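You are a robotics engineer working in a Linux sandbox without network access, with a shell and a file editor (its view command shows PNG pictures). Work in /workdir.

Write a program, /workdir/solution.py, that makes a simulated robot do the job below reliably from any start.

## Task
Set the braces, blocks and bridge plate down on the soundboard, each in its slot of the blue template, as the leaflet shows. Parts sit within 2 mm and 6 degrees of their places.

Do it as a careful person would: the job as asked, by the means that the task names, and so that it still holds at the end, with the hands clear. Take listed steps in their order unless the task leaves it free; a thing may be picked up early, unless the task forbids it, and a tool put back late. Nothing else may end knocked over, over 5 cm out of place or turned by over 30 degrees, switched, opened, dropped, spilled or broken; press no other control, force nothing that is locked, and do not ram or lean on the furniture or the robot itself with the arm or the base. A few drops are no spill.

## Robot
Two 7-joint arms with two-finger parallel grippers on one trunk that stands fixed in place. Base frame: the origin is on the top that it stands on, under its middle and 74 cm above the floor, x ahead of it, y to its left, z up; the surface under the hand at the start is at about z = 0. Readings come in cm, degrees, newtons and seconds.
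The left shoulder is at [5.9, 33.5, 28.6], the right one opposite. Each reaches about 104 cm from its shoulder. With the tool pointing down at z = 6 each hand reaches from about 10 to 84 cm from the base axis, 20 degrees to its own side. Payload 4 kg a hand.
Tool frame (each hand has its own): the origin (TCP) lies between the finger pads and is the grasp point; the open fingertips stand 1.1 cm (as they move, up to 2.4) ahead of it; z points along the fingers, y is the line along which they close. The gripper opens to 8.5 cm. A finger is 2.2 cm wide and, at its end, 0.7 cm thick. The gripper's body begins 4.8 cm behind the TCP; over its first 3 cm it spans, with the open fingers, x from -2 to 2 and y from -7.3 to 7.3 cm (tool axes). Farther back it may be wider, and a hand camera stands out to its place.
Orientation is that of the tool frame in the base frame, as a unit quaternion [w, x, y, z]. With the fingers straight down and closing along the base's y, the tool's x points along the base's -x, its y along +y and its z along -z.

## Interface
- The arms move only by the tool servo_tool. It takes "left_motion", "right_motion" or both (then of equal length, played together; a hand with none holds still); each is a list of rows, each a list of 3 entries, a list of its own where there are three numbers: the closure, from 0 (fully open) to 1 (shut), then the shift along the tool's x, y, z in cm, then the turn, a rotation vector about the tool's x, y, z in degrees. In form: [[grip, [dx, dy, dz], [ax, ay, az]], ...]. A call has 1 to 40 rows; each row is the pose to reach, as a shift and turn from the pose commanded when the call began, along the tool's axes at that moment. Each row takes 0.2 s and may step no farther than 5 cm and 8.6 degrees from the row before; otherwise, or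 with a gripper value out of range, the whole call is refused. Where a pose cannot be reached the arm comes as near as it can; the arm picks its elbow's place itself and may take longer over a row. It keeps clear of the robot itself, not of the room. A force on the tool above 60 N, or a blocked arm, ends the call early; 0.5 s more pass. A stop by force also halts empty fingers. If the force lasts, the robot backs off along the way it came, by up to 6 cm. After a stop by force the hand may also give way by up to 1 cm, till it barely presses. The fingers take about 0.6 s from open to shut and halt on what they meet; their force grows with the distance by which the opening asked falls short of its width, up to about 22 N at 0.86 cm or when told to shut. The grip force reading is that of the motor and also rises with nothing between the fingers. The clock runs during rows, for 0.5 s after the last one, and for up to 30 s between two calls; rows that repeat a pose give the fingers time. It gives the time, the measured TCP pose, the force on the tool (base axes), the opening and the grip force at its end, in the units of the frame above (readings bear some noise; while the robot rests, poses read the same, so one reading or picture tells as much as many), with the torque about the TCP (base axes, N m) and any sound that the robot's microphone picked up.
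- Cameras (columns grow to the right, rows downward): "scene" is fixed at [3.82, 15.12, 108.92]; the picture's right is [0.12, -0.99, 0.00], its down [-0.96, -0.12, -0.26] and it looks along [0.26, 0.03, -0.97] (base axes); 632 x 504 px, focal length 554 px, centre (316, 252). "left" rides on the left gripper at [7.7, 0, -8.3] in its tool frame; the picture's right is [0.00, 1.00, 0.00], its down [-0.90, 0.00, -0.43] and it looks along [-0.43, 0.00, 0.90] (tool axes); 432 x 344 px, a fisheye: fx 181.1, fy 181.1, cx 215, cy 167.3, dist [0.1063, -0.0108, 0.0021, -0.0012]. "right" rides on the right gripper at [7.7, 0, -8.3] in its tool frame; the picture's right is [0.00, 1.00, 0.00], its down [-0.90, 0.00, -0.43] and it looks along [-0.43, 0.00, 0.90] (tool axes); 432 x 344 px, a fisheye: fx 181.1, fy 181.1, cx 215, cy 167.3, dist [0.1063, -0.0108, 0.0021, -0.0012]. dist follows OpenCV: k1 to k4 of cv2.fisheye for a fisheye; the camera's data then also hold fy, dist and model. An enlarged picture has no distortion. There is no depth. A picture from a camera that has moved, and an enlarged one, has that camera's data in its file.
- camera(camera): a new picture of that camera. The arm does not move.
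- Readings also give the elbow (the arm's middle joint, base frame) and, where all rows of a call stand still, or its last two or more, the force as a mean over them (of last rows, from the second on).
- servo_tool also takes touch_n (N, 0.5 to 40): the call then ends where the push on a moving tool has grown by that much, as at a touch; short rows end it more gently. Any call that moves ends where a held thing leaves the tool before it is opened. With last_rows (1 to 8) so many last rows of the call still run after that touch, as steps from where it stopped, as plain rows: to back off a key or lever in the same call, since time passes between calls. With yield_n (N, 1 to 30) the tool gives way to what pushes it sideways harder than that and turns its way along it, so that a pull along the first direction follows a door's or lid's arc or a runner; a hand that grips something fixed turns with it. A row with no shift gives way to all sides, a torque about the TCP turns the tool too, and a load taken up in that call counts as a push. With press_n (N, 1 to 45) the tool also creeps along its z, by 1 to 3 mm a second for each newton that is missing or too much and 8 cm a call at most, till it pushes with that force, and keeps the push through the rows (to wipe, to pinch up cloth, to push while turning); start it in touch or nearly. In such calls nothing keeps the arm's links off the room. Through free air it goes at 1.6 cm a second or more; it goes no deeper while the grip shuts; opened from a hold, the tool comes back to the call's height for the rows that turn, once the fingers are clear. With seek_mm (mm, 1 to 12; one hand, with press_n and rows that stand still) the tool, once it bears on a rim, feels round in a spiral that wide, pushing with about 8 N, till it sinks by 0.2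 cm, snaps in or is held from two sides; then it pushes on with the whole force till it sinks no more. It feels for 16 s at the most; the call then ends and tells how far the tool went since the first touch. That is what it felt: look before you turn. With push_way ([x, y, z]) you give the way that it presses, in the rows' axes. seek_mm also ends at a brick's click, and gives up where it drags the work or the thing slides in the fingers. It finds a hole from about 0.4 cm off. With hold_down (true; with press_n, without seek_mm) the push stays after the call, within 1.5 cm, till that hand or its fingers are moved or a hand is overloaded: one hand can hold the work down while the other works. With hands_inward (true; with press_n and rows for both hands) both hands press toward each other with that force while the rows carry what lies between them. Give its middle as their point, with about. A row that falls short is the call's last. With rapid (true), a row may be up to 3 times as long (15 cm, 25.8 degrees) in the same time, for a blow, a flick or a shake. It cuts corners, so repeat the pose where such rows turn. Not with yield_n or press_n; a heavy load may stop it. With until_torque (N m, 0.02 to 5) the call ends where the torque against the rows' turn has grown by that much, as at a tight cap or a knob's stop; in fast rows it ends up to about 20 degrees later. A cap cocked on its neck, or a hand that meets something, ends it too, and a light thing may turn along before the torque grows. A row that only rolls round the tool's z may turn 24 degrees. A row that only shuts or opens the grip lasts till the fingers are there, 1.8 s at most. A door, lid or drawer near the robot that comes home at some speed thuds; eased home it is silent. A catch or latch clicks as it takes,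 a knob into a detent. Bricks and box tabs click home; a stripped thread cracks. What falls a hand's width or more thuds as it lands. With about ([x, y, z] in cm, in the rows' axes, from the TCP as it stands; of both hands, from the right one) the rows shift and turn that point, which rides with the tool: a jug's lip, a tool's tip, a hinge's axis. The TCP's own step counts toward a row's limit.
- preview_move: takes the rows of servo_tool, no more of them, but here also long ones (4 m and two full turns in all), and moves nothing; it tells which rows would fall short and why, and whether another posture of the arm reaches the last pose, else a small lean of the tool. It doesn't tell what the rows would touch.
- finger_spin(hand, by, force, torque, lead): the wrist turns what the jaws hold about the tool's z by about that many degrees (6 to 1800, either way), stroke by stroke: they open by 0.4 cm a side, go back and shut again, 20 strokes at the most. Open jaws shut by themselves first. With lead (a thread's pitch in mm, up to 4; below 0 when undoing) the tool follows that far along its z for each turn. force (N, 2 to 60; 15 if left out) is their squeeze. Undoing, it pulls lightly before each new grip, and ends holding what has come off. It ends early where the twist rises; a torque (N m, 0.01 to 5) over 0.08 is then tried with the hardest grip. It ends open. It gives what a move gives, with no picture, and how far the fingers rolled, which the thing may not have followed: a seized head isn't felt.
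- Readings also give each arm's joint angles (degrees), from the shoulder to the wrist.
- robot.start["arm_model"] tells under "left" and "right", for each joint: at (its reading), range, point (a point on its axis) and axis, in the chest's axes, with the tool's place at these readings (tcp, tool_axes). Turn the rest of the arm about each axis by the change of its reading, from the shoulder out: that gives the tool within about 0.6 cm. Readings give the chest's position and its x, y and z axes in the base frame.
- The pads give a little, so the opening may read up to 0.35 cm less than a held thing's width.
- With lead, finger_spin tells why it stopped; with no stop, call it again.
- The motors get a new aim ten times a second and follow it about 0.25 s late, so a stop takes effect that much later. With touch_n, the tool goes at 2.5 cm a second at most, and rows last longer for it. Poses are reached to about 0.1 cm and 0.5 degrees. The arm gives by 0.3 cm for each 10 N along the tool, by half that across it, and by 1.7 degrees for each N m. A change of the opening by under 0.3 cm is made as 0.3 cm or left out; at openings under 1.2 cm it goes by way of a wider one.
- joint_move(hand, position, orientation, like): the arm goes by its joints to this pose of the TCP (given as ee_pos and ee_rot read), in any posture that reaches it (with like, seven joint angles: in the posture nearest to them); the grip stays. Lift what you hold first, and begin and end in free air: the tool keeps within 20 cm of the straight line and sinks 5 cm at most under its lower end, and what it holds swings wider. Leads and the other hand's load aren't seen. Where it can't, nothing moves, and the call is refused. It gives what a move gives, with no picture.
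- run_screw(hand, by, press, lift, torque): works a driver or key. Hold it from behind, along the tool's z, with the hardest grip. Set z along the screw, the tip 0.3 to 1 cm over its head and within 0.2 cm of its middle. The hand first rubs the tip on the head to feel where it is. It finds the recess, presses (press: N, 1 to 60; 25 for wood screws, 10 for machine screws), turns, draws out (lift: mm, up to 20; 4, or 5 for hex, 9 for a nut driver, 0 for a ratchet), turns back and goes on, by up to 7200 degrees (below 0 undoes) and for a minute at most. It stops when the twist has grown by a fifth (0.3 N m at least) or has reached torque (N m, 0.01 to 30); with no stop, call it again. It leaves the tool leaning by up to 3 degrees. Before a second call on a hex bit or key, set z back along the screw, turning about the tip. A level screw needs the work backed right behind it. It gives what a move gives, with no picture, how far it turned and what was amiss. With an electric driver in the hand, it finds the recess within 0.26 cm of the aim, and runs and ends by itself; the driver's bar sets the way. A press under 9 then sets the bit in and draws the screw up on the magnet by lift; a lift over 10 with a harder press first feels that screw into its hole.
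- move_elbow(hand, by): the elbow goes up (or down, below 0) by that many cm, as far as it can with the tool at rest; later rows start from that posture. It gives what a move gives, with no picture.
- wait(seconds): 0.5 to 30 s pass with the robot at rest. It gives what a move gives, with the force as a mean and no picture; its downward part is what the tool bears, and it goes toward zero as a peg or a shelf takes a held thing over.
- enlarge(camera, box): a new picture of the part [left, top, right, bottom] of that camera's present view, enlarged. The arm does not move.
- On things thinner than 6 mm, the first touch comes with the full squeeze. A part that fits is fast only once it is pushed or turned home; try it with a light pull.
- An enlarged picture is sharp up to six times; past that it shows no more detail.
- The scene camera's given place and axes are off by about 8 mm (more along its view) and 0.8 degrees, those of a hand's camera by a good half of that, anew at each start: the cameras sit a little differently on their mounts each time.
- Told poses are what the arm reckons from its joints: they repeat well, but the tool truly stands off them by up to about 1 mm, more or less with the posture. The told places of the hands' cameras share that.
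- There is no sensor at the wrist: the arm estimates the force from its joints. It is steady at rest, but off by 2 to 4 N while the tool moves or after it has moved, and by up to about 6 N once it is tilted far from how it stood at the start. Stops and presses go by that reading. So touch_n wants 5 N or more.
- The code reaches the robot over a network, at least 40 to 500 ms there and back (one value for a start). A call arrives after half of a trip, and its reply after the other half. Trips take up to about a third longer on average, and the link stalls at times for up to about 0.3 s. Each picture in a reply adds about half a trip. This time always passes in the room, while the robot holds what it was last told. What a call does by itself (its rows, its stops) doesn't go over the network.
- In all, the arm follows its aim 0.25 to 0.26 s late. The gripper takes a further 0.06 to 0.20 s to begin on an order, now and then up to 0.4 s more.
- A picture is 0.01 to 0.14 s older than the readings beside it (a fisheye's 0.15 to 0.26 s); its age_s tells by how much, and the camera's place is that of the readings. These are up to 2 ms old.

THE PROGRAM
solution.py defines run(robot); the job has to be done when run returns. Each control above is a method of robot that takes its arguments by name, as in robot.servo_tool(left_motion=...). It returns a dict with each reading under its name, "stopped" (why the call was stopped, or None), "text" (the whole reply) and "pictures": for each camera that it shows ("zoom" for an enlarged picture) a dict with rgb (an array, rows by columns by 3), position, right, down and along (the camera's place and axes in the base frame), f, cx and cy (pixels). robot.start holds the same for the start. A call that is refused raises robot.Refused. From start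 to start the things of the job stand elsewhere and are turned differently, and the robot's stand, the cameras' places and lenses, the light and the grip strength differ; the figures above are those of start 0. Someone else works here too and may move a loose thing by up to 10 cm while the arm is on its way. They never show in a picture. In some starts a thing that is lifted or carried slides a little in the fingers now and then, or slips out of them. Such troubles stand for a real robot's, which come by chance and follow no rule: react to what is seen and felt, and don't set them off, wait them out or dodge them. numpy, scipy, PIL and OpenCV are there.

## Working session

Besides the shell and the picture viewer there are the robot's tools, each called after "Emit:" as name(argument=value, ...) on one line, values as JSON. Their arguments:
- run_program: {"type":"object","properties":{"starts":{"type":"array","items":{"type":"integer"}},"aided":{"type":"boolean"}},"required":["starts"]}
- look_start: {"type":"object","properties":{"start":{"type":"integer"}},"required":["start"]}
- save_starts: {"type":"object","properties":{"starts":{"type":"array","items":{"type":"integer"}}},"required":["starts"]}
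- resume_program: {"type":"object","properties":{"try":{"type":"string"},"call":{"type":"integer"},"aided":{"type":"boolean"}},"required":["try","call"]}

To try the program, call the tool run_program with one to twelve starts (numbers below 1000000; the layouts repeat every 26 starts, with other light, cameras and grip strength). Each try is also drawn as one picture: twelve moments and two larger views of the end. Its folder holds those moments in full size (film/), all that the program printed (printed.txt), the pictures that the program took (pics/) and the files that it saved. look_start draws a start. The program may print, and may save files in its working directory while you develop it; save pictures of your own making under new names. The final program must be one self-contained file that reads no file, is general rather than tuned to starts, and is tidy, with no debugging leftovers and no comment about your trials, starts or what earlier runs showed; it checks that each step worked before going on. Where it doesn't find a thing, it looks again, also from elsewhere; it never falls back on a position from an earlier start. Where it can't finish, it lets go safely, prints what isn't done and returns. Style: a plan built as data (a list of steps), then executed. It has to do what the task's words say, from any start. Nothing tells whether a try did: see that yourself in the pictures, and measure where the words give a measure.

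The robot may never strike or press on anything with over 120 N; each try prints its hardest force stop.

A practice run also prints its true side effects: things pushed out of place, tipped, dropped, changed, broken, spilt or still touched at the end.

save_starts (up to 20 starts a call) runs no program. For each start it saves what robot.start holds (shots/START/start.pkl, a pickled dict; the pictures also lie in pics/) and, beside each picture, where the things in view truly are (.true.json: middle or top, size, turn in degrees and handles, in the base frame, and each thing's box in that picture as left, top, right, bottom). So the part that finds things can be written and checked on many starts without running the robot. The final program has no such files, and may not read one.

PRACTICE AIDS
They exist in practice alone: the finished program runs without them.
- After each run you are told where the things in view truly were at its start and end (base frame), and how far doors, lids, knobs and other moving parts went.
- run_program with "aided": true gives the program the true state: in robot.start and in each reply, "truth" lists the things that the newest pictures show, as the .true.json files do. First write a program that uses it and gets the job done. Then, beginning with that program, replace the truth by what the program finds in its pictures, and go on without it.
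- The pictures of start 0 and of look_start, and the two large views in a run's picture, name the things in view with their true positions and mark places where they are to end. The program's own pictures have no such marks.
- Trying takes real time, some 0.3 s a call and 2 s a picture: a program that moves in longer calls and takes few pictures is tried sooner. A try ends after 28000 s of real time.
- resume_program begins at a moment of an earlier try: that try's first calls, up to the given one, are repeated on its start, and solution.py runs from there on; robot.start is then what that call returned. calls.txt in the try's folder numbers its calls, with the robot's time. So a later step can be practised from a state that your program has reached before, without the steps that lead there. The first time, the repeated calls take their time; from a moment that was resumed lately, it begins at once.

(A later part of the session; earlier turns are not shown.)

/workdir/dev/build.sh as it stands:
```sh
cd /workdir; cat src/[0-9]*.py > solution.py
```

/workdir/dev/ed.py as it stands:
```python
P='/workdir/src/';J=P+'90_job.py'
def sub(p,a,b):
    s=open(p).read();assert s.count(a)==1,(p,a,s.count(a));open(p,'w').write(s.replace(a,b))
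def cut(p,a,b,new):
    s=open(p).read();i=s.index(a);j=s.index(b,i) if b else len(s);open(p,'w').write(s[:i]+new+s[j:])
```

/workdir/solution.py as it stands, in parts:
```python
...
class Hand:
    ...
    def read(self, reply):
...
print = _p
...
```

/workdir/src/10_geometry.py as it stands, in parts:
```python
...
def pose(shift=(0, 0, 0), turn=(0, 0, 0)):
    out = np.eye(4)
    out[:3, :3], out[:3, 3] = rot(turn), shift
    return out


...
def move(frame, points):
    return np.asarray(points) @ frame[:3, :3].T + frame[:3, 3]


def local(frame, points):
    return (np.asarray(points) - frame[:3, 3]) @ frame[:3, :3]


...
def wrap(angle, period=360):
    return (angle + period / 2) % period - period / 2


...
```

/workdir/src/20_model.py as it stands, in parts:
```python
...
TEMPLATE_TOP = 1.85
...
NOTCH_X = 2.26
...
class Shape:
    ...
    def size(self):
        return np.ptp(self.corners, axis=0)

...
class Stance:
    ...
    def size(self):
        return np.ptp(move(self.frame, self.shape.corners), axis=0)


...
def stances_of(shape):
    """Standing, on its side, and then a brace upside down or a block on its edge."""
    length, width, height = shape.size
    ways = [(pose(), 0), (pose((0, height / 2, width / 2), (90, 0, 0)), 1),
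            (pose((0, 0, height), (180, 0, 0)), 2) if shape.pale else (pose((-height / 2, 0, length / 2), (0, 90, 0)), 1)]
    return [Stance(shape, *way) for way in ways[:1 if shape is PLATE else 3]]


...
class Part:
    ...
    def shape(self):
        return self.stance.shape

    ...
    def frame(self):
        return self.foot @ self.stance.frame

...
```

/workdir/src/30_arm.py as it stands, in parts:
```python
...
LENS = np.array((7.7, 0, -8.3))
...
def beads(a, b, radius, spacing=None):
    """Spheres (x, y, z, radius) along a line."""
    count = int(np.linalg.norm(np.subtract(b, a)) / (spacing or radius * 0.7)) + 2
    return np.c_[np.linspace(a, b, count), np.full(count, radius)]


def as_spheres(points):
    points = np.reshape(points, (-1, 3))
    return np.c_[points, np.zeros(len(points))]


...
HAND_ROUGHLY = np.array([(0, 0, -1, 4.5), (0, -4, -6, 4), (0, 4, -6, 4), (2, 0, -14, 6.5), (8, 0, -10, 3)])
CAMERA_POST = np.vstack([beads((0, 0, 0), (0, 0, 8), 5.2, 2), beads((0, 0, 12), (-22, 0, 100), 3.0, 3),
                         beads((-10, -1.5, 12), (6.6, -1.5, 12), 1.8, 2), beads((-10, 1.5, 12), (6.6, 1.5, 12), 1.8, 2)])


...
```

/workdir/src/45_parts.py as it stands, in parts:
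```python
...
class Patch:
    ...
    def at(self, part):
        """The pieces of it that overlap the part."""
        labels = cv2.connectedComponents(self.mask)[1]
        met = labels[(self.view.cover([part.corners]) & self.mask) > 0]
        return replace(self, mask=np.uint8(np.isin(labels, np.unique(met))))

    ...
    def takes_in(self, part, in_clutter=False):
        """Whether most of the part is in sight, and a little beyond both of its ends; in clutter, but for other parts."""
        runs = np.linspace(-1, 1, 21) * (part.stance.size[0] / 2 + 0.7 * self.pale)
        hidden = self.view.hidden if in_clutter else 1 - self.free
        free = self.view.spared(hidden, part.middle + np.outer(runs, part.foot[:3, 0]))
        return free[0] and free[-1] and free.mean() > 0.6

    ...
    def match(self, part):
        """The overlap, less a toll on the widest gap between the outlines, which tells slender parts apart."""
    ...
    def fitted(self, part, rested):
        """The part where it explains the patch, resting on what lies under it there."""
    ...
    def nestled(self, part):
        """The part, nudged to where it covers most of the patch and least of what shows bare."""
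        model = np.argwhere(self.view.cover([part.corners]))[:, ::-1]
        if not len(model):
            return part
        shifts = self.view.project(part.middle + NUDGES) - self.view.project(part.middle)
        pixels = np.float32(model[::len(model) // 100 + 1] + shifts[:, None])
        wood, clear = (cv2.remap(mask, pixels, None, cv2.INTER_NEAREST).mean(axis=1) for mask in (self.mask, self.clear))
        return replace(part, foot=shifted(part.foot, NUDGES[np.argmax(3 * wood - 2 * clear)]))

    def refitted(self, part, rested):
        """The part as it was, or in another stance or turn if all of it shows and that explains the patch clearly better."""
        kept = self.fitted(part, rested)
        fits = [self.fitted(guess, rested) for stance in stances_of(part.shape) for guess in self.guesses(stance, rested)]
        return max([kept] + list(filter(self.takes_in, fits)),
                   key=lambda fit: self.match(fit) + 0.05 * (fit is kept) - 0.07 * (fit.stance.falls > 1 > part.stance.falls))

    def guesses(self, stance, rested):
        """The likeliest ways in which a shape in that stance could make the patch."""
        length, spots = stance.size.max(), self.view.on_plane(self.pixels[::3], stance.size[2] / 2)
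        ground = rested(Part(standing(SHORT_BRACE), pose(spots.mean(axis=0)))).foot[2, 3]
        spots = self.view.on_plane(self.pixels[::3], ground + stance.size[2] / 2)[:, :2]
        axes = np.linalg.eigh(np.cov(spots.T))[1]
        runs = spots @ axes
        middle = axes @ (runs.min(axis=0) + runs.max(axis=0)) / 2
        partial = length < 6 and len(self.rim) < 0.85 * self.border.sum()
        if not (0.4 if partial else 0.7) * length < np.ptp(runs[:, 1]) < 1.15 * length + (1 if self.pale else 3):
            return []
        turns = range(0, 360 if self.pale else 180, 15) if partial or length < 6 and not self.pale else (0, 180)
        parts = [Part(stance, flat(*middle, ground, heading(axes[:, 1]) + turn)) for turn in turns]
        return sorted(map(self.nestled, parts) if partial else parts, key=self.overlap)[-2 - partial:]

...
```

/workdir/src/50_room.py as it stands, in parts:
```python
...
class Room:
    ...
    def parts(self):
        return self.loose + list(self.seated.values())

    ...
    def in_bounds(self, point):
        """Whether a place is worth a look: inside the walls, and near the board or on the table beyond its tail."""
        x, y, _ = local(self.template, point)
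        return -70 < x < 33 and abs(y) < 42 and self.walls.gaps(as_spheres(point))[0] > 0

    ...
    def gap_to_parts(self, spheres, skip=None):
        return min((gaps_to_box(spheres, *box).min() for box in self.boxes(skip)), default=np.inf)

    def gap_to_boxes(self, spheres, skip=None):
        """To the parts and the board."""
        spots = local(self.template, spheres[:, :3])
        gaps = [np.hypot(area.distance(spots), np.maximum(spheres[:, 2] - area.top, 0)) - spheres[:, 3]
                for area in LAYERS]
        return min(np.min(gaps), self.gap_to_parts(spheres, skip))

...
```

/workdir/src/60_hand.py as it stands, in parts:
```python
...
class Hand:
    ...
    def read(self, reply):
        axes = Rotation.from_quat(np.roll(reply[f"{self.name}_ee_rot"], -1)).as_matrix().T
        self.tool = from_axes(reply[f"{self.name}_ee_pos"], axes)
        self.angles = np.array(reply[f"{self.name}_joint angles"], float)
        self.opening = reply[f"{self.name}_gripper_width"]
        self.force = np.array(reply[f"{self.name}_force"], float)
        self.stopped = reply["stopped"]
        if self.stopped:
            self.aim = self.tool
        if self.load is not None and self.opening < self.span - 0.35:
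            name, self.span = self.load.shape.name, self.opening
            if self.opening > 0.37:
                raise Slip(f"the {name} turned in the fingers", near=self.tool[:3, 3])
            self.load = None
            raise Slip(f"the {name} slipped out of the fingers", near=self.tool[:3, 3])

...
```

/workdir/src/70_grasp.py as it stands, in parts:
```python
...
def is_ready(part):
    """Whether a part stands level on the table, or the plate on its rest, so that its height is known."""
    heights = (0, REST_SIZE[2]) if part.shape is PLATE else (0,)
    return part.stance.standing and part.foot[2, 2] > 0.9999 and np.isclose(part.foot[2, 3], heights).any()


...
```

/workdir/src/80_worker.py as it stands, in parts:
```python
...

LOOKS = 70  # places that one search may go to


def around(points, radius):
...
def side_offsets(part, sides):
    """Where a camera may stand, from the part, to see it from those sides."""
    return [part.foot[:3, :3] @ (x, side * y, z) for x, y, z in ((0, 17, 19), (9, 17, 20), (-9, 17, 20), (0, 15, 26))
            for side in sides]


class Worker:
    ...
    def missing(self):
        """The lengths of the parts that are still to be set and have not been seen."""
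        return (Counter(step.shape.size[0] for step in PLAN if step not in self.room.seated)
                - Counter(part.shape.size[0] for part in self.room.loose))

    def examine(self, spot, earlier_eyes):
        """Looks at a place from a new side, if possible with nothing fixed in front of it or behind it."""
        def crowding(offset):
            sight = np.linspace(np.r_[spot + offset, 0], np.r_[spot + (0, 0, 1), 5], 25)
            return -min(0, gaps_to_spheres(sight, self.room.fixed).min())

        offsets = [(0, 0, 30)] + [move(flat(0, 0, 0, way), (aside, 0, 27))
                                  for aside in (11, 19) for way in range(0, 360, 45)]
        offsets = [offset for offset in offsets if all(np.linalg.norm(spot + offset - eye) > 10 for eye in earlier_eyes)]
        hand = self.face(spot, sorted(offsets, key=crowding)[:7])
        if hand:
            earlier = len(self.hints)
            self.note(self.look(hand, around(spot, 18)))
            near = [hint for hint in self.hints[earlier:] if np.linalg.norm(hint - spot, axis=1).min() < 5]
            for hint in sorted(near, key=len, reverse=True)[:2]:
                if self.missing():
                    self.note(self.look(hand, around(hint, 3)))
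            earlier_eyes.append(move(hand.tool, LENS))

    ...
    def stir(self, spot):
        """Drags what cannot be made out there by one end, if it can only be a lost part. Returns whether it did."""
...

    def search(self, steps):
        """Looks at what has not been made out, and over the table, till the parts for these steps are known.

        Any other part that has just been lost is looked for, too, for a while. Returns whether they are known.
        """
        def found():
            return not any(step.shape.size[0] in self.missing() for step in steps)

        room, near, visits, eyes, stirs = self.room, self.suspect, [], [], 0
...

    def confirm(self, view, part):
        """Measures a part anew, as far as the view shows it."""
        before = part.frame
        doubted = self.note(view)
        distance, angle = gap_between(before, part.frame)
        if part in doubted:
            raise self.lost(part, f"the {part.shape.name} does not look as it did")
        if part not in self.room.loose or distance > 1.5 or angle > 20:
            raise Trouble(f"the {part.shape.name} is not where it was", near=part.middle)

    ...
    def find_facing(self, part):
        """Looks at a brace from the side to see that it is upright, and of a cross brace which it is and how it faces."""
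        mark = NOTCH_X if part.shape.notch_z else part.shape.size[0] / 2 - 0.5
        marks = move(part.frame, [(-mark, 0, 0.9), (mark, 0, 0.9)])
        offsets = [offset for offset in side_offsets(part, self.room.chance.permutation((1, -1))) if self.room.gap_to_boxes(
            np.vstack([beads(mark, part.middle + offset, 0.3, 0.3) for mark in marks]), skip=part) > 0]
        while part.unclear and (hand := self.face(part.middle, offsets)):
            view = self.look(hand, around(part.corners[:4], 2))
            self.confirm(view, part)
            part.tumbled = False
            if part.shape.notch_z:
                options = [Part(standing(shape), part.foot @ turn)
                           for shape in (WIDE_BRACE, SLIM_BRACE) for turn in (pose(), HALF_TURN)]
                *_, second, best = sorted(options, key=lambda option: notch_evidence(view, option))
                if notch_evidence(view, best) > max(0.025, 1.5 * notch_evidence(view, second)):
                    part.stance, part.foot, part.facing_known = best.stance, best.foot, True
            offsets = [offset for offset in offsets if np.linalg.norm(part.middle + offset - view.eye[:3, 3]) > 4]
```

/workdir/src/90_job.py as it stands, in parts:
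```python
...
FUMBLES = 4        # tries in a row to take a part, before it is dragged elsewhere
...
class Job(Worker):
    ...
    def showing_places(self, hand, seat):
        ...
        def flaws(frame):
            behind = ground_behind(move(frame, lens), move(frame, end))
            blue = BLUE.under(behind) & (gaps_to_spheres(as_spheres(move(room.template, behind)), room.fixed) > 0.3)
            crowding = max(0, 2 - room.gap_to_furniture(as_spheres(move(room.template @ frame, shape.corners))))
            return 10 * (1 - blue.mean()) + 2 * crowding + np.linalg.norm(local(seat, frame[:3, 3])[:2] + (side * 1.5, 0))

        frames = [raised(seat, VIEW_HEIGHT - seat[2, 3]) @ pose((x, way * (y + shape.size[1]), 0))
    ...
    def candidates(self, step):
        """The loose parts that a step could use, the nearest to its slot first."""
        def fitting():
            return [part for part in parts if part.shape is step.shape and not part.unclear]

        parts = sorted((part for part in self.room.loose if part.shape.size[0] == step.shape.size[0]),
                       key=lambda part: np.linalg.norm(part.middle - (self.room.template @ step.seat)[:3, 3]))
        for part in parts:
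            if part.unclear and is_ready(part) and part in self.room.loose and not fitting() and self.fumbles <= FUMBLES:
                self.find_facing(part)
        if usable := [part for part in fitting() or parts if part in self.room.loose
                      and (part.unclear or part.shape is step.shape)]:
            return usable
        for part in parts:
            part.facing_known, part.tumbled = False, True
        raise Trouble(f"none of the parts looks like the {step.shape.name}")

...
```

```bash
cd /workdir; cat src/70_*; cat dev/wrap.py dev/bench.py
```

```text
# ---------------------------------------------------------------- choosing a grasp

SWIVELS = (0, 30, -30, 60, -60, 90, -90)
PITCHES = (0, 12, -12, 22, -22, 32, 42, 52, 62, 68)
ROLLS = (0, 12, -12, 22, -22, 30, -30)
PLAYS = ((1.4, 0.3), (1.0, 0.15), (0.7, 0))  # how much wider than a part the fingers open, with that gap outside


def tool_turn(yaw, pitch=0, roll=0):
    """Fingers down, the camera on the side facing away from `yaw`; with pitch above 0 it is on top."""
    return flat(0, 0, 0, yaw) @ POINTING_DOWN @ pose(turn=(0, pitch, 0)) @ pose(turn=(roll, 0, 0))


@dataclass(eq=False)
class Grasp:
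    tool: np.ndarray     # in the part's frame, as the fingers close
    holding: np.ndarray  # the same once it is lifted: slanting pads tip the part till it lies flat on them
    width: float
    cost: float = 0
    exact: bool = False  # by the sides and without tipping it: good enough to go straight to the slot


def finger_pose(turn, width, height, shift):
    """The tool's pose that has the fingertips at that height, closing along y at x = shift."""
    tip = tip_reach(width)
    tips = move(turn, [(x * PAD_WIDTH / 2, y * width / 2, tip) for x in (-1, 1) for y in (-1, 1)])
    bearing = move(turn, (-np.clip(2 * turn[2, 0], -0.7, 0.7), 0, tip))
    return shifted(turn, (shift - bearing[0], -bearing[1], height - tips[:, 2].min()))


@functools.cache
def grasps_of(stance):
    """The ways to take a part in that stance, the plainest first."""
    shape, (length, width, height) = stance.shape, stance.size
    farthest = np.abs(shape.corners[-4:, 0]).min() - (0.4 if shape.pale else 1.2)
    shifts = [0] + [way * shift for shift in ((0.5,) if length < 5.5 else (1.5, 3, 5, 7.5)) if shift <= farthest
                    for way in (1, -1)]
    tip_height = shape.tip_height if stance.standing else max(0.12, height / 2 - 0.7)
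    ways = [(0, width, tip_height, shift, abs(shift) / 2) for shift in shifts]
    if length < FULL_OPENING - 2:
        ends = stance.frame[1, 3] - 0.3 * np.sign(stance.frame[1, 3]) if shape.pale else 0
        ways += [(90, length, 0.12 if shape.pale else tip_height, ends + shift, 3 + abs(shift))
                 for shift in ((0, 0.65, -0.65) if stance.standing else (0,))]
    grasps = []
    for (across, span, low, shift, cost), yaw, pitch, roll in itertools.product(ways, (0, 180), PITCHES, ROLLS):
        if roll and (across or not stance.standing):
            continue
        tool, holding = (inv(stance.frame) @ flat(0, 0, 0, across)
                         @ finger_pose(tool_turn(yaw, pitch, slant), span, tips, shift)
                         for slant, tips in ((roll, low - span / 2 * np.sin(np.radians(abs(roll)))), (0, low)))
        end = local(holding, (np.sign(move(holding, LENS)[0]) * length / 2, 0, 0.5))
        end_unseen = not across and unit(end - LENS) @ LENS_AXIS < np.cos(np.radians(48))
        cost += abs(pitch) / (10 if pitch > 0 else 6) + abs(roll) / 3 + 2 * end_unseen
        grasps.append(Grasp(tool, holding, span, cost, stance.standing and not (across or roll)))
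    return sorted(grasps, key=lambda grasp: grasp.cost)


@dataclass
class Reach:
    """How a hand gets down to a part: from `hover`, in the posture `angles`, with that opening."""
    part: Part
    tool: np.ndarray
    hover: np.ndarray
    angles: np.ndarray
    opening: float

    @property
    def awkward(self):
        return abs(self.angles[0]) > BACKWARD


def plain_first(ways):
    """Yields reaches or transfers in their order, but those with an arm turned to the back last."""
    awkward = []
    for way in ways:
        if way.awkward:
            awkward.append(way)
        else:
            yield way
    yield from awkward


def plan_approach(room, hand, part, tool, hover, opening):
    """How the arm gets straight from `hover` to `tool`, clear of the furniture; or None."""
    def reach(swivel):
        near = hand.chain.posture(tool, swivel)
        far = None if near is None else hand.chain.follow(hover, near)
        if far is None or hand.chain.slack(far) < 2:
            return None
        body = hand.chain.body([near, (near + far) / 2, far], hand_shape(round(opening, 1)))
        return Reach(part, tool, hover, far, opening) if room.gap_to_furniture(body.reshape(-1, 4)) > 0 else None

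    return next(plain_first(filter(None, map(reach, SWIVELS))), None)


def plan_reach(room, hand, part, holding, width, drop=0):
    """How the hand can take or leave the part where it is given, if need be `drop` higher; or None."""
    tool = part.frame @ holding
    tool = raised(tool, np.clip(0.1 - lowest(placed(tool, hand_shape(round(width, 1)))), 0, drop))
    for play, gap in PLAYS:
        spheres = placed(tool, hand_shape(round(width + play + 2 * gap, 1)))
        if room.gap_to_things(spheres, skip=part) > 0 and room.gap_to_furniture(spheres) > 0:
            rise = HOVER_FLOOR - lowest(placed(tool, loaded_hand(width + play, part.shape, inv(holding))))
            return plan_approach(room, hand, part, tool, raised(tool, rise), width + play)
    return None


@dataclass
class Transfer:
    """A part's way from where it is to its slot, to another place, or into the other hand."""
    hand: Hand
    grasp: Grasp
    pick: Reach
    put: Reach
    to_slot: bool = False
    relay: "Transfer" = None  # its further way in the other hand

    @property
    def awkward(self):
        return self.pick.awkward or self.put.awkward

    def is_free(self, room):
        riding = loaded_hand(self.grasp.width, self.pick.part.shape, inv(self.grasp.holding))
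        return (room.route(self.hand, self.pick.angles, self.put.angles, riding) is not None
                and (self.relay is None or self.relay.is_free(room)))


def offers(hands, grasps):
    """Pairs of hand and grasp in tiers of equal merit, the best first."""
    pairs = sorted(((grasp.cost + 2.5 * rank, hand, grasp) for rank, hand in enumerate(hands) for grasp in grasps),
                   key=lambda pair: pair[0])
    return [[pair[1:] for pair in tier] for _, tier in itertools.groupby(pairs, key=lambda pair: pair[0])]


def is_ready(part):
    """Whether a part stands level on the table, or the plate on its rest, so that its height is known."""
    heights = (0, REST_SIZE[2]) if part.shape is PLATE else (0,)
    return part.stance.standing and part.foot[2, 2] > 0.9999 and np.isclose(part.foot[2, 3], heights).any()


def seatings(room, hands, part, seat):
    """Yields, in tiers of equal merit, each hand and grasp that can put the part into the seat, and how."""
    seat = raised(seat, max(0, SLOT_DEPTH + 0.1 - part.shape.tip_height))  # as deep as the fingertips let it
    ends = [Part(standing(part.shape), seat @ turn) for turn in (pose(), HALF_TURN)[:1 + part.shape.reversible]]
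    for tier in offers(hands, [grasp for grasp in grasps_of(standing(part.shape)) if grasp.exact]):
        yield [(hand, grasp, put) for (hand, grasp), end in itertools.product(tier, ends)
               if (put := plan_reach(room.without(part), hand, end, grasp.holding, grasp.width))]


def plan_setting(room, hands, part, seat):
    """Yields the transfers that take the part straight to its seat, the best first."""
    for tier in seatings(room, hands, part, seat) if is_ready(part) and not part.unclear else []:
        transfers = [Transfer(hand, grasp, pick, put, to_slot=True) for hand, grasp, put in tier
                     if (pick := plan_reach(room, hand, part, grasp.tool, grasp.width))]
        yield from sorted(transfers, key=lambda way: abs(way.pick.angles - way.put.angles).max()
                          + abs(way.pick.angles - way.hand.angles).max() / 2)


def free_places(room, size, near):
    """Yields poses on bare table at which a thing of that size would stand clear, the roomy and near ones first."""
    spots, end = room.bare_spots(), (size[0] / 2, 0, 0)
    spots = spots[np.argsort(np.linalg.norm(spots - near, axis=1))][:250]
    for (gap, furniture_gap), spot, yaw in itertools.product(((2.4, 6), (1.0, 4)), spots, range(0, 360, 30)):
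        spheres = placed(flat(*spot, yaw), beads(end, np.negative(end), gap + size[1] / 2, 1.0))
        if room.is_bare(spheres) and room.gap_to_boxes(spheres) > 0 and room.gap_to_furniture(spheres) > furniture_gap:
            yield flat(*spot, yaw)


def plan_puts(room, hand, part, stances, holding, width, places):
    """Yields the ways to leave a held part at one of the places, in those of the stances that the grasp allows."""
    for stance in stances:
        if (stance.frame @ holding)[2, 2] < -0.3:
            ends = (replace(part, stance=stance, foot=place) for place in places)
            yield from filter(None, (plan_reach(room, hand, end, holding, width, drop=0.3) for end in ends))


def plan_righting(room, hand, part, grasp, places):
    """How the hand can leave the part at one of the places with that grasp, standing or nearer to it; or None."""
    puts = plan_puts(room.without(part), hand, part, [part.stance.righted], grasp.holding, grasp.width, places)
    return next(puts, None)


def meetings(giver, giving, taking):
    """Yields poses of a part in the air at which the hands that have these two grasps lean to their own sides."""
    ways = giving.holding[:3, 2], taking.holding[:3, 2]
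    up, left = -unit(ways[0] + ways[1]), unit(ways[1] - ways[0]) * np.sign(giver.chain.shoulder[1])
    level = inv(from_axes((giving.holding[:3, 3] + taking.holding[:3, 3]) / 2, [np.cross(left, up), left, up]))
    for z, x, y, yaw in itertools.product((13, 19), (30, 23, 37), (8, -8), (0, 25, -25)):
        yield flat(x, y, z, yaw) @ level


def plan_handover(room, giver, giving, pick, places):
    """The transfer in which the other hand takes a fallen part over and rights it at one of the places; or None."""
    def apart(taking):
        shapes = [[placed(grasp.holding @ pose((0, 0, -back)), hand_shape(round(grasp.width + 1, 1)))
                   for back in (0, 0.7, 1.5, 3)] for grasp in (giving, taking)]
        return all(gaps_to_spheres(np.vstack(a), b[0]).min() > 0.3 for a, b in (shapes, shapes[::-1]))

    def reach(hand, grasp, part):
        tool = part.frame @ grasp.holding
        hover = tool @ pose((0, 0, -9))
        spheres = placed(tool, loaded_hand(grasp.width, part.shape, inv(grasp.holding)))
        return lowest(spheres) > HOVER_FLOOR and plan_approach(room, hand, part, tool, hover, grasp.width + 1)

    taker, part = room.other(giver), pick.part
    for taking in itertools.islice(filter(apart, grasps_of(part.stance.righted)[:150]), 4):
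        put = plan_righting(room, taker, part, taking, places)
        for frame in meetings(giver, giving, taking) if put else []:
            aloft = replace(part, stance=standing(part.shape), foot=frame)
            if (give := reach(giver, giving, aloft)) and (take := reach(taker, taking, aloft)):
                return Transfer(giver, giving, pick, give, relay=Transfer(taker, taking, take, put))
    return None


def plan_moves(room, hands, part, places):
    """Yields the transfers that take the part to one of the places, and right it if it has fallen."""
    def tightness(way):
        _, grasp, pick = way
        gap = room.gap_to_parts(placed(pick.tool, hand_shape(round(grasp.width, 1))), skip=part)
        return -np.digitize(gap, (0.9, 1.6))

    places = list(itertools.islice(places, 60))
    picks = ((hand, grasp, pick) for hand, grasp in itertools.chain(*offers(hands, grasps_of(part.stance)))
             if (pick := plan_reach(room, hand, part, grasp.tool, grasp.width)))
    for hand, grasp, pick in sorted(itertools.islice(picks, 50), key=tightness):
        if put := plan_righting(room, hand, part, grasp, places):
            yield Transfer(hand, grasp, pick, put)
        elif not part.stance.standing and (handover := plan_handover(room, hand, grasp, pick, places)):
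            yield handover


def plan_staging(room, hands, part, seat):
    """Yields the transfers that stand the part at a free place from which it can go to the seat."""
    def leads_on(place):
        return any(plan_reach(others, hand, Part(standing(part.shape), place), grasp.tool, grasp.width)
                   for hand, grasp, _ in onward)

    others = room.without(part)
    onward = list(itertools.islice(itertools.chain.from_iterable(seatings(room, hands, part, seat)), 6))
    places = free_places(others, part.shape.size, (part.middle + seat[:3, 3]) / 2)
    return plan_moves(room, hands, part, filter(leads_on, places)) if onward else []


def plan_drag(room, hand, part, away):
    """How the shut fingertips get onto a part, and the shift to where most grasps would fit; or None."""
    def choice(shift):
        moved = replace(part, foot=shifted(part.foot, shift))
        edges = as_spheres(move(raised(moved.frame, 0.2), part.shape.edge_points))
        if others.gap_to_boxes(edges) < 0 or not plan_reach(others, hand, moved, inv(part.frame) @ reach.tool, 0):
            return 0
        fitting = sum(bool(plan_reach(others, hand, others.rested(moved), grasp.tool, grasp.width)) for grasp in grasps)
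        return fitting * (3 + unit(shift) @ away) / (5 + np.linalg.norm(shift))

    others, grasps = room.without(part), grasps_of(part.stance)[:60:3] + grasps_of(part.stance)[60::10][:20]
    length, width, height = part.stance.size
    spots = [(0, 0, 0), *rectangle(length - 1.2, 0, 0)[:2], *rectangle(0.6 * length, width - 0.4, 0)]
    on_top = (inv(part.stance.frame) @ shifted(finger_pose(tool_turn(yaw, pitch), 0, height + 0.3, 0), spot)
              for spot in spots for step in (90, 15) for pitch in (0, 22, -22, 42, 62) for yaw in range(0, 360, step))
    reach = next(filter(None, (plan_reach(room, hand, part, tool, 0) for tool in on_top)), None)
    shifts = [move(flat(0, 0, 0, way), (far, 0, 0)) for far in (1, 1.8, 3, 6, 10) for way in range(0, 360, 30)]
    shift = reach and max(shifts, key=choice)
    return (reach, shift) if reach and choice(shift) else None


def gap_of(part, other):
    """How far the other part is from the middle of this one."""
    return gaps_to_box(as_spheres(part.middle), other.foot, other.stance.size)[0]


def lies_on(other, part):
    reach = other.foot[:3, 0] * other.stance.size[0] / 2
    touching = gaps_to_box(beads(other.middle - reach, other.middle + reach, 0, 0.3), part.foot,
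                           part.stance.size + (0, 0, 5)).min() < 0
    return touching and other.middle[2] > part.middle[2] - 0.1 and other.shape is not WIDE_BRACE


def plan_clearing(room, hands, other, part):
    """Yields the transfers that take the other part well away from this one."""
    places = free_places(room.without(other), other.shape.size, other.middle)
    return plan_moves(room, hands, other, (place for place in places
                                           if gap_of(part, Part(standing(other.shape), place)) > 10))


# ======== development wrapper
import pickle, time, traceback, os, sys
np.set_printoptions(precision=2, suppress=True, linewidth=220)
LOG = []; ANG = []; T0 = time.time(); NCALL = [0]
def _wrap(cls, name, after=None, before=None):
    old = getattr(cls, name) if not isinstance(cls, dict) else cls[name]
    def new(*a, **k):
        if before: before(*a, **k)
        r = old(*a, **k)
        if after: after(r, *a, **k)
        return r
    if isinstance(cls, dict): cls[name] = new
    else: setattr(cls, name, new)
_print = print
def _p(*a):
    _print('[%d %.0fs]' % (NCALL[0], time.time() - T0), *a, flush=True)
    if sys.exc_info()[0] and a and str(a[0]).startswith('Trouble') and not issubclass(sys.exc_info()[0], Trouble): _print('CRASH', traceback.format_exc()[-1200:])
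print = _p
def _d(f): return '%s %.1f' % (f[:3, 3], heading(f[:2, 0]))
def _pd(p): return '%s%s %s' % (p.shape.name, '' if p.stance.standing else ' FALLEN%d' % stances_of(p.shape).index(p.stance), _d(p.foot))
def _e(a, b):
    e = inv(a) @ b
    return '%s mm %s deg' % (np.round(e[:3, 3] * 10, 1), np.round(turn_of(e), 2))
def _pack(p): return (p.shape.name, p.frame, stances_of(p.shape).index(p.stance), p.foot, p.facing_known)
class _Robot:
    def __init__(self, r): self.r, self.start, self.Refused, self.last = r, r.start, r.Refused, r.start
    def __getattr__(self, n):
        def f(**k):
            NCALL[0] += 1
            try:
                self.last = out = getattr(self.r, n)(**k)
            except self.Refused as e:
                NCALL[0] -= 1
                _p('REFUSED', n, e, k.get('hand'), np.array(k.get('like', 0)), 'from', np.array(self.last.get(k.get('hand', 'left') + '_joint angles', 0)))
                raise
            ANG.append((NCALL[0], n, {a: out.get(a) for a in ('left_joint angles', 'right_joint angles', 'left_elbow', 'right_elbow', 'stopped')}, k.get('like'), k.get('hand')))
            if out.get('stopped') or 'seek_mm' in k: _p('   ', n, {a: b for a, b in k.items() if 'motion' not in a and a not in ('like', 'orientation', 'push_way', 'position')}, 'STOP', str(out.get('stopped'))[:90])
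            return out
        return f
def _look(v, self, hand, points):
    v.call = NCALL[0]
    LOG.append(dict(call=NCALL[0], hand=hand.name, picture=v.picture, tool=hand.tool, opening=hand.opening, hidden=np.packbits(v.hidden), offset=hand.camera.offset, gains=hand.camera.gains,
                    template=self.room.template, load=hand.load and hand.load.shape.name, held=hand.held, truth=hand.robot.last.get('truth'), rests=self.room.rests, angles=hand.angles,
                    loose=[_pack(p) for p in self.room.loose], seated=[PLAN.index(s) for s in self.room.seated]))
_wrap(Worker, 'look', _look)
_wrap(Worker, 'calibrate', lambda r, s, h, t: _p('calibrated', h.name, h in s.able, h.camera.offset[:3, 3], turn_of(h.camera.offset), _d(s.room.template), len(s.room.loose)))
_wrap(Worker, 'find_facing', lambda r, s, p: _p('facing', _pd(p), 'UNCLEAR' if p.unclear else ''))
_wrap(Worker, 'examine', lambda r, s, spot, e: _p('   examined', spot[:2], len(s.room.loose), [float(k) for k in s.missing()]))
_wrap(Worker, 'discover', lambda r, s, p, d: r and SNAPS and _p('   discovered', _pd(r), '%.2f' % p.match(r)))
_B = [None]
_wrap(Worker, 'confirm', lambda r, s, v, p: _p('   again', _e(_B[0], p.foot)), lambda s, v, p: _B.__setitem__(0, p.foot))
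_wrap(Job, 'take', lambda r, s, h, p, g: _p('   took w=%.2f' % h.opening), lambda s, h, p, g: _p('take', _pd(p), h.name, 'cost %.1f' % g.cost, 'lean', np.round(np.degrees(np.arcsin((p.stance.frame @ g.tool)[:2, 2]))), 'x %.1f' % g.tool[0, 3], 'open %.1f' % h.asked))
_wrap(Job, 'set_down', None, lambda s, h, r: _p('set down', _pd(r.part)))
_wrap(Job, 'judge', lambda r, s, v, st: len(st) > 1 and _p('   overview', ''.join('?' if x is None else '+' if x else '-' for x in r)))
_wrap(Job, 'verdicts', lambda r, *a: _p('   seated?', r))
def _snap(job, step):
    room = job.room
    SNAPS[NCALL[0]] = dict(step=PLAN.index(step), template=room.template, rests=room.rests, bare=room.bare.copy(), able=[h.name for h in job.able],
        loose=[_pack(p) for p in room.loose], seated=[PLAN.index(s) for s in room.seated],
        hands={h.name: (h.camera.offset, h.asked, h.aim) for h in job.hands})
    _p('STEP', PLAN.index(step), step.shape.name, len(room.loose))
SNAPS = {}
_wrap(Job, 'do', None, _snap)
_wrap(globals(), 'fit_held', lambda r, v, f, *a: _p('   held', None if r is None else _e(f, r)))

_wrap(Job, 'insert', lambda r, s, h, g: _p('   insert', r, _e(g, h.tool), 'dz %.1f' % (10 * (h.tool[2, 3] - g[2, 3])), h.force))
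_wrap(Trouble, '__init__', lambda r, s, why, near=None: near is not None and _p('   near', near))
_run = run
RESUME = None
def _restore(job, sn):
    room = job.room; SH = {s.shape.name: s.shape for s in PLAN}
    for h in job.hands:
        h.camera.offset, h.asked, h.aim = sn['hands'][h.name]
    room.template, room.rests, room.bare = sn['template'], sn['rests'], sn['bare']; room.votes = 9 * cv2.dilate(np.uint8(room.bare), None, iterations=2).astype(int)
    room.walls = Walls([h.overview for h in job.hands], room.template)
    job.able = [h for h in job.hands if h.name in sn['able']]
    room.loose = [Part(stances_of(SH[n])[k], foot, known) for n, f, k, foot, known in sn['loose']]
    room.seated = {PLAN[k]: Part(standing(PLAN[k].shape), room.template @ PLAN[k].seat) for k in sn['seated']}
def _resumed(robot):
    d, call = RESUME
    first, snaps = pickle.load(open(d + '/snaps.pkl', 'rb')); sn = snaps[call]; now = robot.start
    robot.start = first; job = Job(robot); NCALL[0] = call
    for h in job.hands: h.read(now)
    _restore(job, sn)
    return job, sn['step']
def _rest(job, k):
    job.persist(job.work, 40)
    job.persist(job.withdraw, 4)
def run(robot):
    robot = _Robot(robot)
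    import signal
    def _alarm(*a): raise KeyboardInterrupt('WATCHDOG')
    signal.signal(signal.SIGALRM, _alarm); signal.alarm(2400)
    try:
        _rest(*_resumed(robot)) if RESUME else _run(robot)
    except BaseException:
        _p('CRASH', traceback.format_exc()[-1500:])
    finally:
        pickle.dump(LOG, open('log.pkl', 'wb')); pickle.dump(ANG, open('ang.pkl', 'wb')); pickle.dump((robot.start, SNAPS), open('snaps.pkl', 'wb')); _p('end')
        _print('\n'.join([' '] * 1500))
_wrap(Job, 'hand_over', None, lambda s, g, give, r: _p('hand over at', give.tool[:3, 3], 'taker cost %.1f w %.1f' % (r.grasp.cost, r.grasp.width)))
_wrap(Hand, 'grip', lambda r, h, p, w: r or _p('   grip missed: %.2f for %.2f' % (h.opening, w)))
_wrap(Worker, 'stir', lambda r, s, spot: _p('stir', spot, r))
_wrap(Job, 'feel', lambda r, s, h, p, q: _p('   felt %.2f' % r))
_wrap(Worker, 'rub', None, lambda s, h, r, sh: _p('rub', h.name, r.tool[:3, 3], sh[-1]))
# drop bench
_rng = [None]; _due = [None]; _dropped = Counter()
def _drop(hand, way):
    asked = hand.asked; rows = []
    for k in range(1, 5):
        goal = shifted(hand.aim, way * k) @ pose(turn=(_rng[0].uniform(-3, 3), 0, 0))
        st = inv(hand.aim) @ goal
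        rows.append([1 if k < 2 else 1 - (hand.span + 0.5) / 8.5, st[:3, 3].tolist(), turn_of(st).tolist()])
    _p('BENCH DROP', hand.load.shape.name, hand.tool[:3, 3])
    hand.robot.servo_tool(**{hand.name + '_motion': rows})
    r = hand.robot.servo_tool(**{hand.name + '_motion': [[1, [0, 0, 0], [0, 0, 0]]]})
    try: hand.read(r)
    finally: hand.aim = hand.tool
_take0 = Job.take
def _take(self, hand, part, grasp):
    if _rng[0] is None: _rng[0] = np.random.default_rng(int(abs(hand.robot.start['pictures']['left']['rgb'].sum())))
    _take0(self, hand, part, grasp); _due[0] = None
    n = len(self.room.seated)
    if _rng[0].random() < 0.5 and not _dropped[n]:
        _dropped[n] += 1
        if _rng[0].random() < 0.3: _drop(hand, np.array((0, 0, 1.5)))
        else: _due[0] = _rng[0].uniform(0.15, 1)
Job.take = _take
_swing0 = Hand.swing
def _swing(self, angles, goal, leg=50):
    if self.load is not None and _due[0]:
        f, _due[0] = _due[0], None
        mid = self.angles + f * (angles - self.angles); a = self.chain.forward(mid)[0]; b = self.chain.forward(self.angles + (f - 0.1) * (angles - self.angles))[0]
        _swing0(self, mid, a)
        _drop(self, unit((a - b)[:3, 3] * (1, 1, 0)) * _rng[0].uniform(0.3, 1.2))
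    return _swing0(self, angles, goal, leg)
Hand.swing = _swing
```

```bash
cd /workdir; awk 'length>120{print FILENAME":"FNR": "length}' src/*; sh dev/build.sh; python3 - <<'EOF'
import ast,re,collections
s=open('/workdir/solution.py').read();t=ast.parse(s)
words=collections.Counter(re.findall(r'[A-Za-z_]\w*',s))
names=set()
for n in ast.walk(t):
    if isinstance(n,(ast.FunctionDef,ast.ClassDef)):names.add(n.name)
    elif isinstance(n,ast.Name) and isinstance(n.ctx,ast.Store):names.add(n.id)
    elif isinstance(n,ast.Attribute) and isinstance(n.ctx,ast.Store):names.add(n.attr)
    elif isinstance(n,ast.arg):names.add(n.arg)
    elif isinstance(n,ast.alias):names.add(n.name)
print([n for n in names if words[n]<2])
# unused args / locals
for f in ast.walk(t):
    if isinstance(f,ast.FunctionDef):
        loads={n.id for n in ast.walk(f) if isinstance(n,ast.Name) and isinstance(n.ctx,ast.Load)}
        st={n.id for n in ast.walk(f) if isinstance(n,ast.Name) and isinstance(n.ctx,ast.Store)}|{a.arg for a in f.args.args}
        u=st-loads-{'_','self'}
        if u:print(f.name,u)
attrs_load={n.attr for n in ast.walk(t) if isinstance(n,ast.Attribute) and isinstance(n.ctx,ast.Load)}
print({n.attr for n in ast.walk(t) if isinstance(n,ast.Attribute) and isinstance(n.ctx,ast.Store)}-attrs_load)
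loads={n.id for n in ast.walk(t) if isinstance(n,ast.Name) and isinstance(n.ctx,ast.Load)}|attrs_load
print([n.name for n in ast.walk(t) if isinstance(n,ast.FunctionDef) and n.name not in loads])
EOF
```

```text
src/20_model.py:182: 122
src/30_arm.py:71: 121
src/45_parts.py:94: 122
src/45_parts.py:161: 121
src/45_parts.py:165: 125
src/45_parts.py:167: 122
src/45_parts.py:169: 126
src/80_worker.py:210: 121
src/80_worker.py:268: 127
src/80_worker.py:269: 121
src/80_worker.py:280: 121
src/80_worker.py:300: 122
src/80_worker.py:303: 124
src/90_job.py:125: 122
src/90_job.py:275: 121
['__post_init__', 'numpy', 'force']
{'force'}
['__post_init__']
```

```bash
cd /workdir; cat > /tmp/e.py <<'EOF'
import glob
exec(open('/workdir/dev/ed.py').read())
F=lambda n:glob.glob(f'/workdir/src/{n}_*')[0]
sub(F(20),"""    ways = [(pose(), 0), (pose((0, height / 2, width / 2), (90, 0, 0)), 1),
            (pose((0, 0, height), (180, 0, 0)), 2) if shape.pale else (pose((-height / 2, 0, length / 2), (0, 90, 0)), 1)]
""","""    upside_down, on_edge = (pose((0, 0, height), (180, 0, 0)), 2), (pose((-height / 2, 0, length / 2), (0, 90, 0)), 1)
    ways = [(pose(), 0), (pose((0, height / 2, width / 2), (90, 0, 0)), 1), upside_down if shape.pale else on_edge]
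""")
sub(F(30),"""CAMERA_POST = np.vstack([beads((0, 0, 0), (0, 0, 8), 5.2, 2), beads((0, 0, 12), (-22, 0, 100), 3.0, 3),
                         beads((-10, -1.5, 12), (6.6, -1.5, 12), 1.8, 2), beads((-10, 1.5, 12), (6.6, 1.5, 12), 1.8, 2)])
""","""CAMERA_POST = np.vstack([beads((0, 0, 0), (0, 0, 8), 5.2, 2), beads((0, 0, 12), (-22, 0, 100), 3.0, 3),
                         *(beads((-10, y, 12), (6.6, y, 12), 1.8, 2) for y in (-1.5, 1.5))])
""")
sub(F(45),'''"""Whether most of the part is in sight, and a little beyond both of its ends; in clutter, but for other parts."""''',
'''"""Whether most of the part is in sight, and a little beyond its ends. In clutter, other parts may hide it."""''')
sub(F(45),"""        wood, clear = (cv2.remap(mask, pixels, None, cv2.INTER_NEAREST).mean(axis=1) for mask in (self.mask, self.clear))
""","""        wood, clear = (cv2.remap(mask, pixels, None, cv2.INTER_NEAREST).mean(axis=1)
                       for mask in (self.mask, self.clear))
""")
cut(F(45),'''        """The part as it was, or in another stance''','    def guesses(','''        """The part as it was, or in another stance or turn if all of it shows and that fits clearly better."""
        def merit(fit):
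            return self.match(fit) + 0.05 * (fit is kept) - 0.07 * (fit.stance.falls > 1 > part.stance.falls)

        kept = self.fitted(part, rested)
        guesses = [guess for stance in stances_of(part.shape) for guess in self.guesses(stance, rested)]
        return max([kept, *filter(self.takes_in, (self.fitted(guess, rested) for guess in guesses))], key=merit)

''')
sub(F(60),'''        self.force = np.array(reply[f"{self.name}_force"], float)\n''','')
sub('/workdir/dev/wrap.py',", h.force))",", np.array(h.robot.last[h.name + '_force'])))")
sub(F(80),"""        offsets = [offset for offset in offsets if all(np.linalg.norm(spot + offset - eye) > 10 for eye in earlier_eyes)]
""","""        offsets = [way for way in offsets if all(np.linalg.norm(spot + way - eye) > 10 for eye in earlier_eyes)]
""")
cut(F(80),"    def search(self, steps):","    def confirm(",'''    def next_look(self, visits):
        """The place most worth a look, whether something unclear showed there, and how often it has been looked at."""
        def repeats(spot):
            return sum(np.linalg.norm(spot - visit) < 5 for visit in visits)

        def cost(option):
            spot, hinted, count = option
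            return 10 * count + 14 * (1 + count) * (not hinted) + 1000 * (count > 2) + np.linalg.norm(spot - middle)

        room, middle = self.room, self.suspect
        if middle is None:
            middle = np.mean([part.middle for part in room.loose] or [room.template[:3, 3]], axis=0)
        hints = [hint.mean(axis=0) for hint in self.hints]
        spots = [(spot, True) for spot in hints if room.gap_to_parts(as_spheres(spot)) > 0.5]
        spots += [(spot, False) for spot in move(room.template, SEARCH_GRID)]
        return min(((spot, hinted, repeats(spot)) for spot, hinted in spots if room.in_bounds(spot)), key=cost)

    def search(self, steps):
        """Looks at what has not been made out, and over the table, till the parts for these steps are known.

        Any other part that has just been lost is looked for, too, for a while. Returns whether they are known.
        """
        def found():
            return not any(step.shape.size[0] in self.missing() for step in steps)

        visits, eyes, stirs = [], [], 0
        if self.suspect is not None:
            self.hints.append(self.suspect * (1, 1, 0) + [(0, 0, 1)])
        for look in range(LOOKS):
            if found() and (self.suspect is None or look > 8 or not self.missing()):
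                break
            spot, hinted, count = self.next_look(visits)
            self.examine(spot, eyes if count else [])
            visits.append(spot)
            eyes += [move(hand.tool, LENS) for hand in self.hands]
            if count == 2 and hinted and stirs < 4 and not found() and self.stir(spot):
                visits = [visit for visit in visits if np.linalg.norm(spot - visit) > 5]
                self.hints = [hint for hint in self.hints if np.linalg.norm(hint.mean(axis=0) - spot) > 5]
                self.hints.append(spot[None])
                eyes, stirs = [], stirs + 1
        self.hints, self.suspect = [], None
        return found()

''')
sub(F(80),"LOOKS = 70  # places that one search may go to\n","LOOKS = 70  # places that one search may go to\nSEARCH_GRID = [(x, y, -TEMPLATE_TOP) for x in range(-63, 28, 18) for y in range(-27, 28, 18)]  # in the template's frame\n")
cut(F(80),'''        """Looks at a brace from the side to see''','''        while part.unclear and''','''        """Looks at a brace from the side: whether it is upright, and of a cross brace which it is and how it faces."""
        def in_sight(offset):
            sights = np.vstack([beads(mark, part.middle + offset, 0.3, 0.3) for mark in marks])
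            return self.room.gap_to_boxes(sights, skip=part) > 0

        out = NOTCH_X if part.shape.notch_z else part.shape.size[0] / 2 - 0.5
        marks = move(part.frame, [(-out, 0, 0.9), (out, 0, 0.9)])
        offsets = list(filter(in_sight, side_offsets(part, self.room.chance.permutation((1, -1)))))
''')
sub(J,"""            return 10 * (1 - blue.mean()) + 2 * crowding + np.linalg.norm(local(seat, frame[:3, 3])[:2] + (side * 1.5, 0))
""","""            aside = np.linalg.norm(local(seat, frame[:3, 3])[:2] + (side * 1.5, 0))
            return 10 * (1 - blue.mean()) + 2 * crowding + aside
""")
sub(J,"""        for part in parts:
            if part.unclear and is_ready(part) and part in self.room.loose and not fitting() and self.fumbles <= FUMBLES:
""","""        for part in parts if self.fumbles <= FUMBLES else []:
            if part.unclear and is_ready(part) and part in self.room.loose and not fitting():
""")
EOF
python3 /tmp/e.py; awk 'length>120{print FILENAME":"FNR": "length}' src/*; sh dev/build.sh; python3 -c "import solution"; grep -n "force" src/* | head; grep -n "#" src/* | cut -c1-190
```

```text
src/10_geometry.py:21:# ---------------------------------------------------------------- geometry
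src/20_model.py:3:# ---------------------------------------------------------------- the parts and the template
src/20_model.py:17:    corners: np.ndarray      # the first four go round the underside
src/20_model.py:18:    pale: bool               # spruce, or else a dark wood
src/20_model.py:19:    tip_height: float        # where the fingertips take it, over the underside
src/20_model.py:20:    reversible: bool = True  # fits its slot either way round
src/20_model.py:21:    notch_z: float = 0       # the height of the middle of its notch, which lies at NOTCH_X
src/20_model.py:82:# In the order of the leaflet.
src/20_model.py:160:    frame: np.ndarray  # of the part, over the middle of the face that it lies on
src/20_model.py:161:    falls: int         # quarter turns away from standing
src/20_model.py:193:    foot: np.ndarray            # the middle of the face that it lies on
src/20_model.py:194:    facing_known: bool = False  # of a cross brace: its notch has been seen
src/20_model.py:195:    tumbled: bool = False       # it may have fallen, so its stance is not taken for granted
src/30_arm.py:3:# ---------------------------------------------------------------- the robot's shape
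src/30_arm.py:9:ELBOW_ROOM = 8.2  # the radius that the elbow's housing takes up
src/30_arm.py:10:BACKWARD = 135    # with its first joint beyond this, an arm is hemmed in by the camera post
src/30_arm.py:11:# Postures out of the other arm's way: high over its own foot or, next to a wall, turned inward.
src/40_vision.py:3:# ---------------------------------------------------------------- pictures
src/40_vision.py:27:        self.hidden = None  # the mask of what the robot hides
src/40_vision.py:139:    normals: np.ndarray  # in cm a pixel
src/40_vision.py:186:# ---------------------------------------------------------------- seeing the template
src/45_parts.py:3:# ---------------------------------------------------------------- seeing the loose parts
src/45_parts.py:15:    free: np.ndarray   # where nothing is in front
src/45_parts.py:16:    clear: np.ndarray  # where, besides, such wood stands out from its ground
src/45_parts.py:112:        gap = np.sort(np.r_[(*gaps, np.zeros(12))])[-12]  # a few stray pixels do not count
src/45_parts.py:230:    halo = glow < 0.22 * grown(glow, 2)  # of bright spruce, blurred into the shade beside it
src/45_parts.py:252:# ---------------------------------------------------------------- seeing a part over the template
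src/50_room.py:3:# ---------------------------------------------------------------- what stands in the way
src/50_room.py:5:LEAFLET_LEAN = 0.45  # cm backward for each cm of height
src/50_room.py:6:TRAVEL_FLOOR = 5.5   # over the tallest part
src/50_room.py:7:TRAVEL_ROOF = 92     # nothing is known of the room above
src/50_room.py:10:JOINT_SWEEP = np.array((1, 1, 0.8, 0.8, 0.5, 0.5, 0.2))  # how much each joint moves the arm about
src/50_room.py:63:        self.rests = None  # the plate's rest, in a list, once the plate has been seen
src/50_room.py:64:        self.votes = np.zeros(TABLE_GRID.shape[:2], int)  # for and against each spot being bare
src/60_hand.py:3:# ---------------------------------------------------------------- driving a hand
src/60_hand.py:25:        self.asked, self.refused = FULL_OPENING, []  # the opening asked for, and postures that the arm refused
src/60_hand.py:26:        self.load, self.held, self.span = None, None, 0  # the part in the hand, its pose there and its width
src/60_hand.py:82:        either = part.shape.notch_z > 0 and not part.facing_known  # of the two cross braces
src/70_grasp.py:3:# ---------------------------------------------------------------- choosing a grasp
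src/70_grasp.py:8:PLAYS = ((1.4, 0.3), (1.0, 0.15), (0.7, 0))  # how much wider than a part the fingers open, with that gap outside
src/70_grasp.py:18:    tool: np.ndarray     # in the part's frame, as the fingers close
src/70_grasp.py:19:    holding: np.ndarray  # the same once it is lifted: slanting pads tip the part till it lies flat on them
src/70_grasp.py:22:    exact: bool = False  # by the sides and without tipping it: good enough to go straight to the slot
src/70_grasp.py:118:    relay: "Transfer" = None  # its further way in the other hand
src/70_grasp.py:145:    seat = raised(seat, max(0, SLOT_DEPTH + 0.1 - part.shape.tip_height))  # as deep as the fingertips let it
src/80_worker.py:3:# ---------------------------------------------------------------- moving about and looking
src/80_worker.py:5:LOOKS = 70  # places that one search may go to
src/80_worker.py:6:SEARCH_GRID = [(x, y, -TEMPLATE_TOP) for x in range(-63, 28, 18) for y in range(-27, 28, 18)]  # in the template's frame
src/80_worker.py:30:        self.able = []       # the hands whose cameras are calibrated
src/80_worker.py:31:        self.hints = []      # the points of each thing that showed but could not be made out
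src/80_worker.py:32:        self.suspect = None  # where a part was lost
src/80_worker.py:33:        self.begun = False   # a part has been touched
src/80_worker.py:34:        self.unsure = False  # something went wrong that may have disturbed the seated parts
src/80_worker.py:133:        own = patch.within(grown(cover, view.span(0.35, 3, 12)))  # where another one has come to touch it
src/90_job.py:3:# ---------------------------------------------------------------- the job
src/90_job.py:5:VIEW_HEIGHT = 2.0  # of a held part over the template while both are measured: clear of the seated braces
src/90_job.py:6:SUNK = 0.15        # over its seat, a part counts as in its slot
src/90_job.py:7:THIN = 1.0         # a lower part leaves the fingers so little hold that its height has to be felt
src/90_job.py:8:ATTEMPTS = 24      # transfers that a step may take
src/90_job.py:9:FUMBLES = 4        # tries in a row to take a part, before it is dragged elsewhere
src/90_job.py:11:PECKS = [move(flat(0, 0, 0, 137.5 * turn), (0.035 * turn ** 0.5, 0, 0)) for turn in range(45)]  # an even spread
src/90_job.py:13:# The slim brace's way from the lap joint into its slot: x, y and z of its notch, the dip of its long end, its yaw.
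src/90_job.py:15:    (0, 0, 0.55, 0, 0), (0.12, 0, 0.55, 0.4, 0),                                      # the long end dips,
src/90_job.py:16:    (0.12, 0, 0.55, 1.0, 1.3), (0.12, 0, 0.55, 1.4, -1.5), (0.12, 0, 0.55, 1.8, 1.5),  # sways into the slot
src/90_job.py:17:    (0.12, 0, 0.55, 2.1, -0.8), (-0.2, 0, 0.55, 2.1, 0),                              # and butts on its end;
src/90_job.py:18:    (-0.2, 0.12, 0.35, 1.4, 0.4), (-0.2, -0.12, 0.2, 0.8, -0.4), (-0.2, 0.12, 0.08, 0.3, 0.4),  # the rest follows
src/90_job.py:34:        self.attempts = Counter()  # by step, and by step, hand and grasp
src/90_job.py:35:        self.fumbles = 0           # tries in a row to take a part
src/90_job.py:180:        aside = 0.3 * np.sign(inv(hand.held)[0, 3] - NOTCH_X)  # so that only the other's notch lets it pass
src/90_job.py:374:            except Exception as error:  # a refused call or a fit that breaks down must not leave a part in the hand
```

```bash
cd /workdir; ls; ls runs | tail -5; ls *.png /tmp/*leaf* 2>/dev/null | head; grep -n "^\(import\|from\)" solution.py; grep -n "open(\|pickle\|truth" solution.py
```

```text
dev
pics
runs
shots
solution.py
src
start0
040_start4
040_start5
040_start6
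040_start8
040_start9
7:import contextlib
8:import copy
9:import functools
10:import itertools
11:from collections import Counter
12:from dataclasses import dataclass, replace
14:import cv2
15:import numpy as np
16:from scipy.interpolate import CubicSpline
17:from scipy.spatial.distance import cdist
18:from scipy.spatial.transform import Rotation
```

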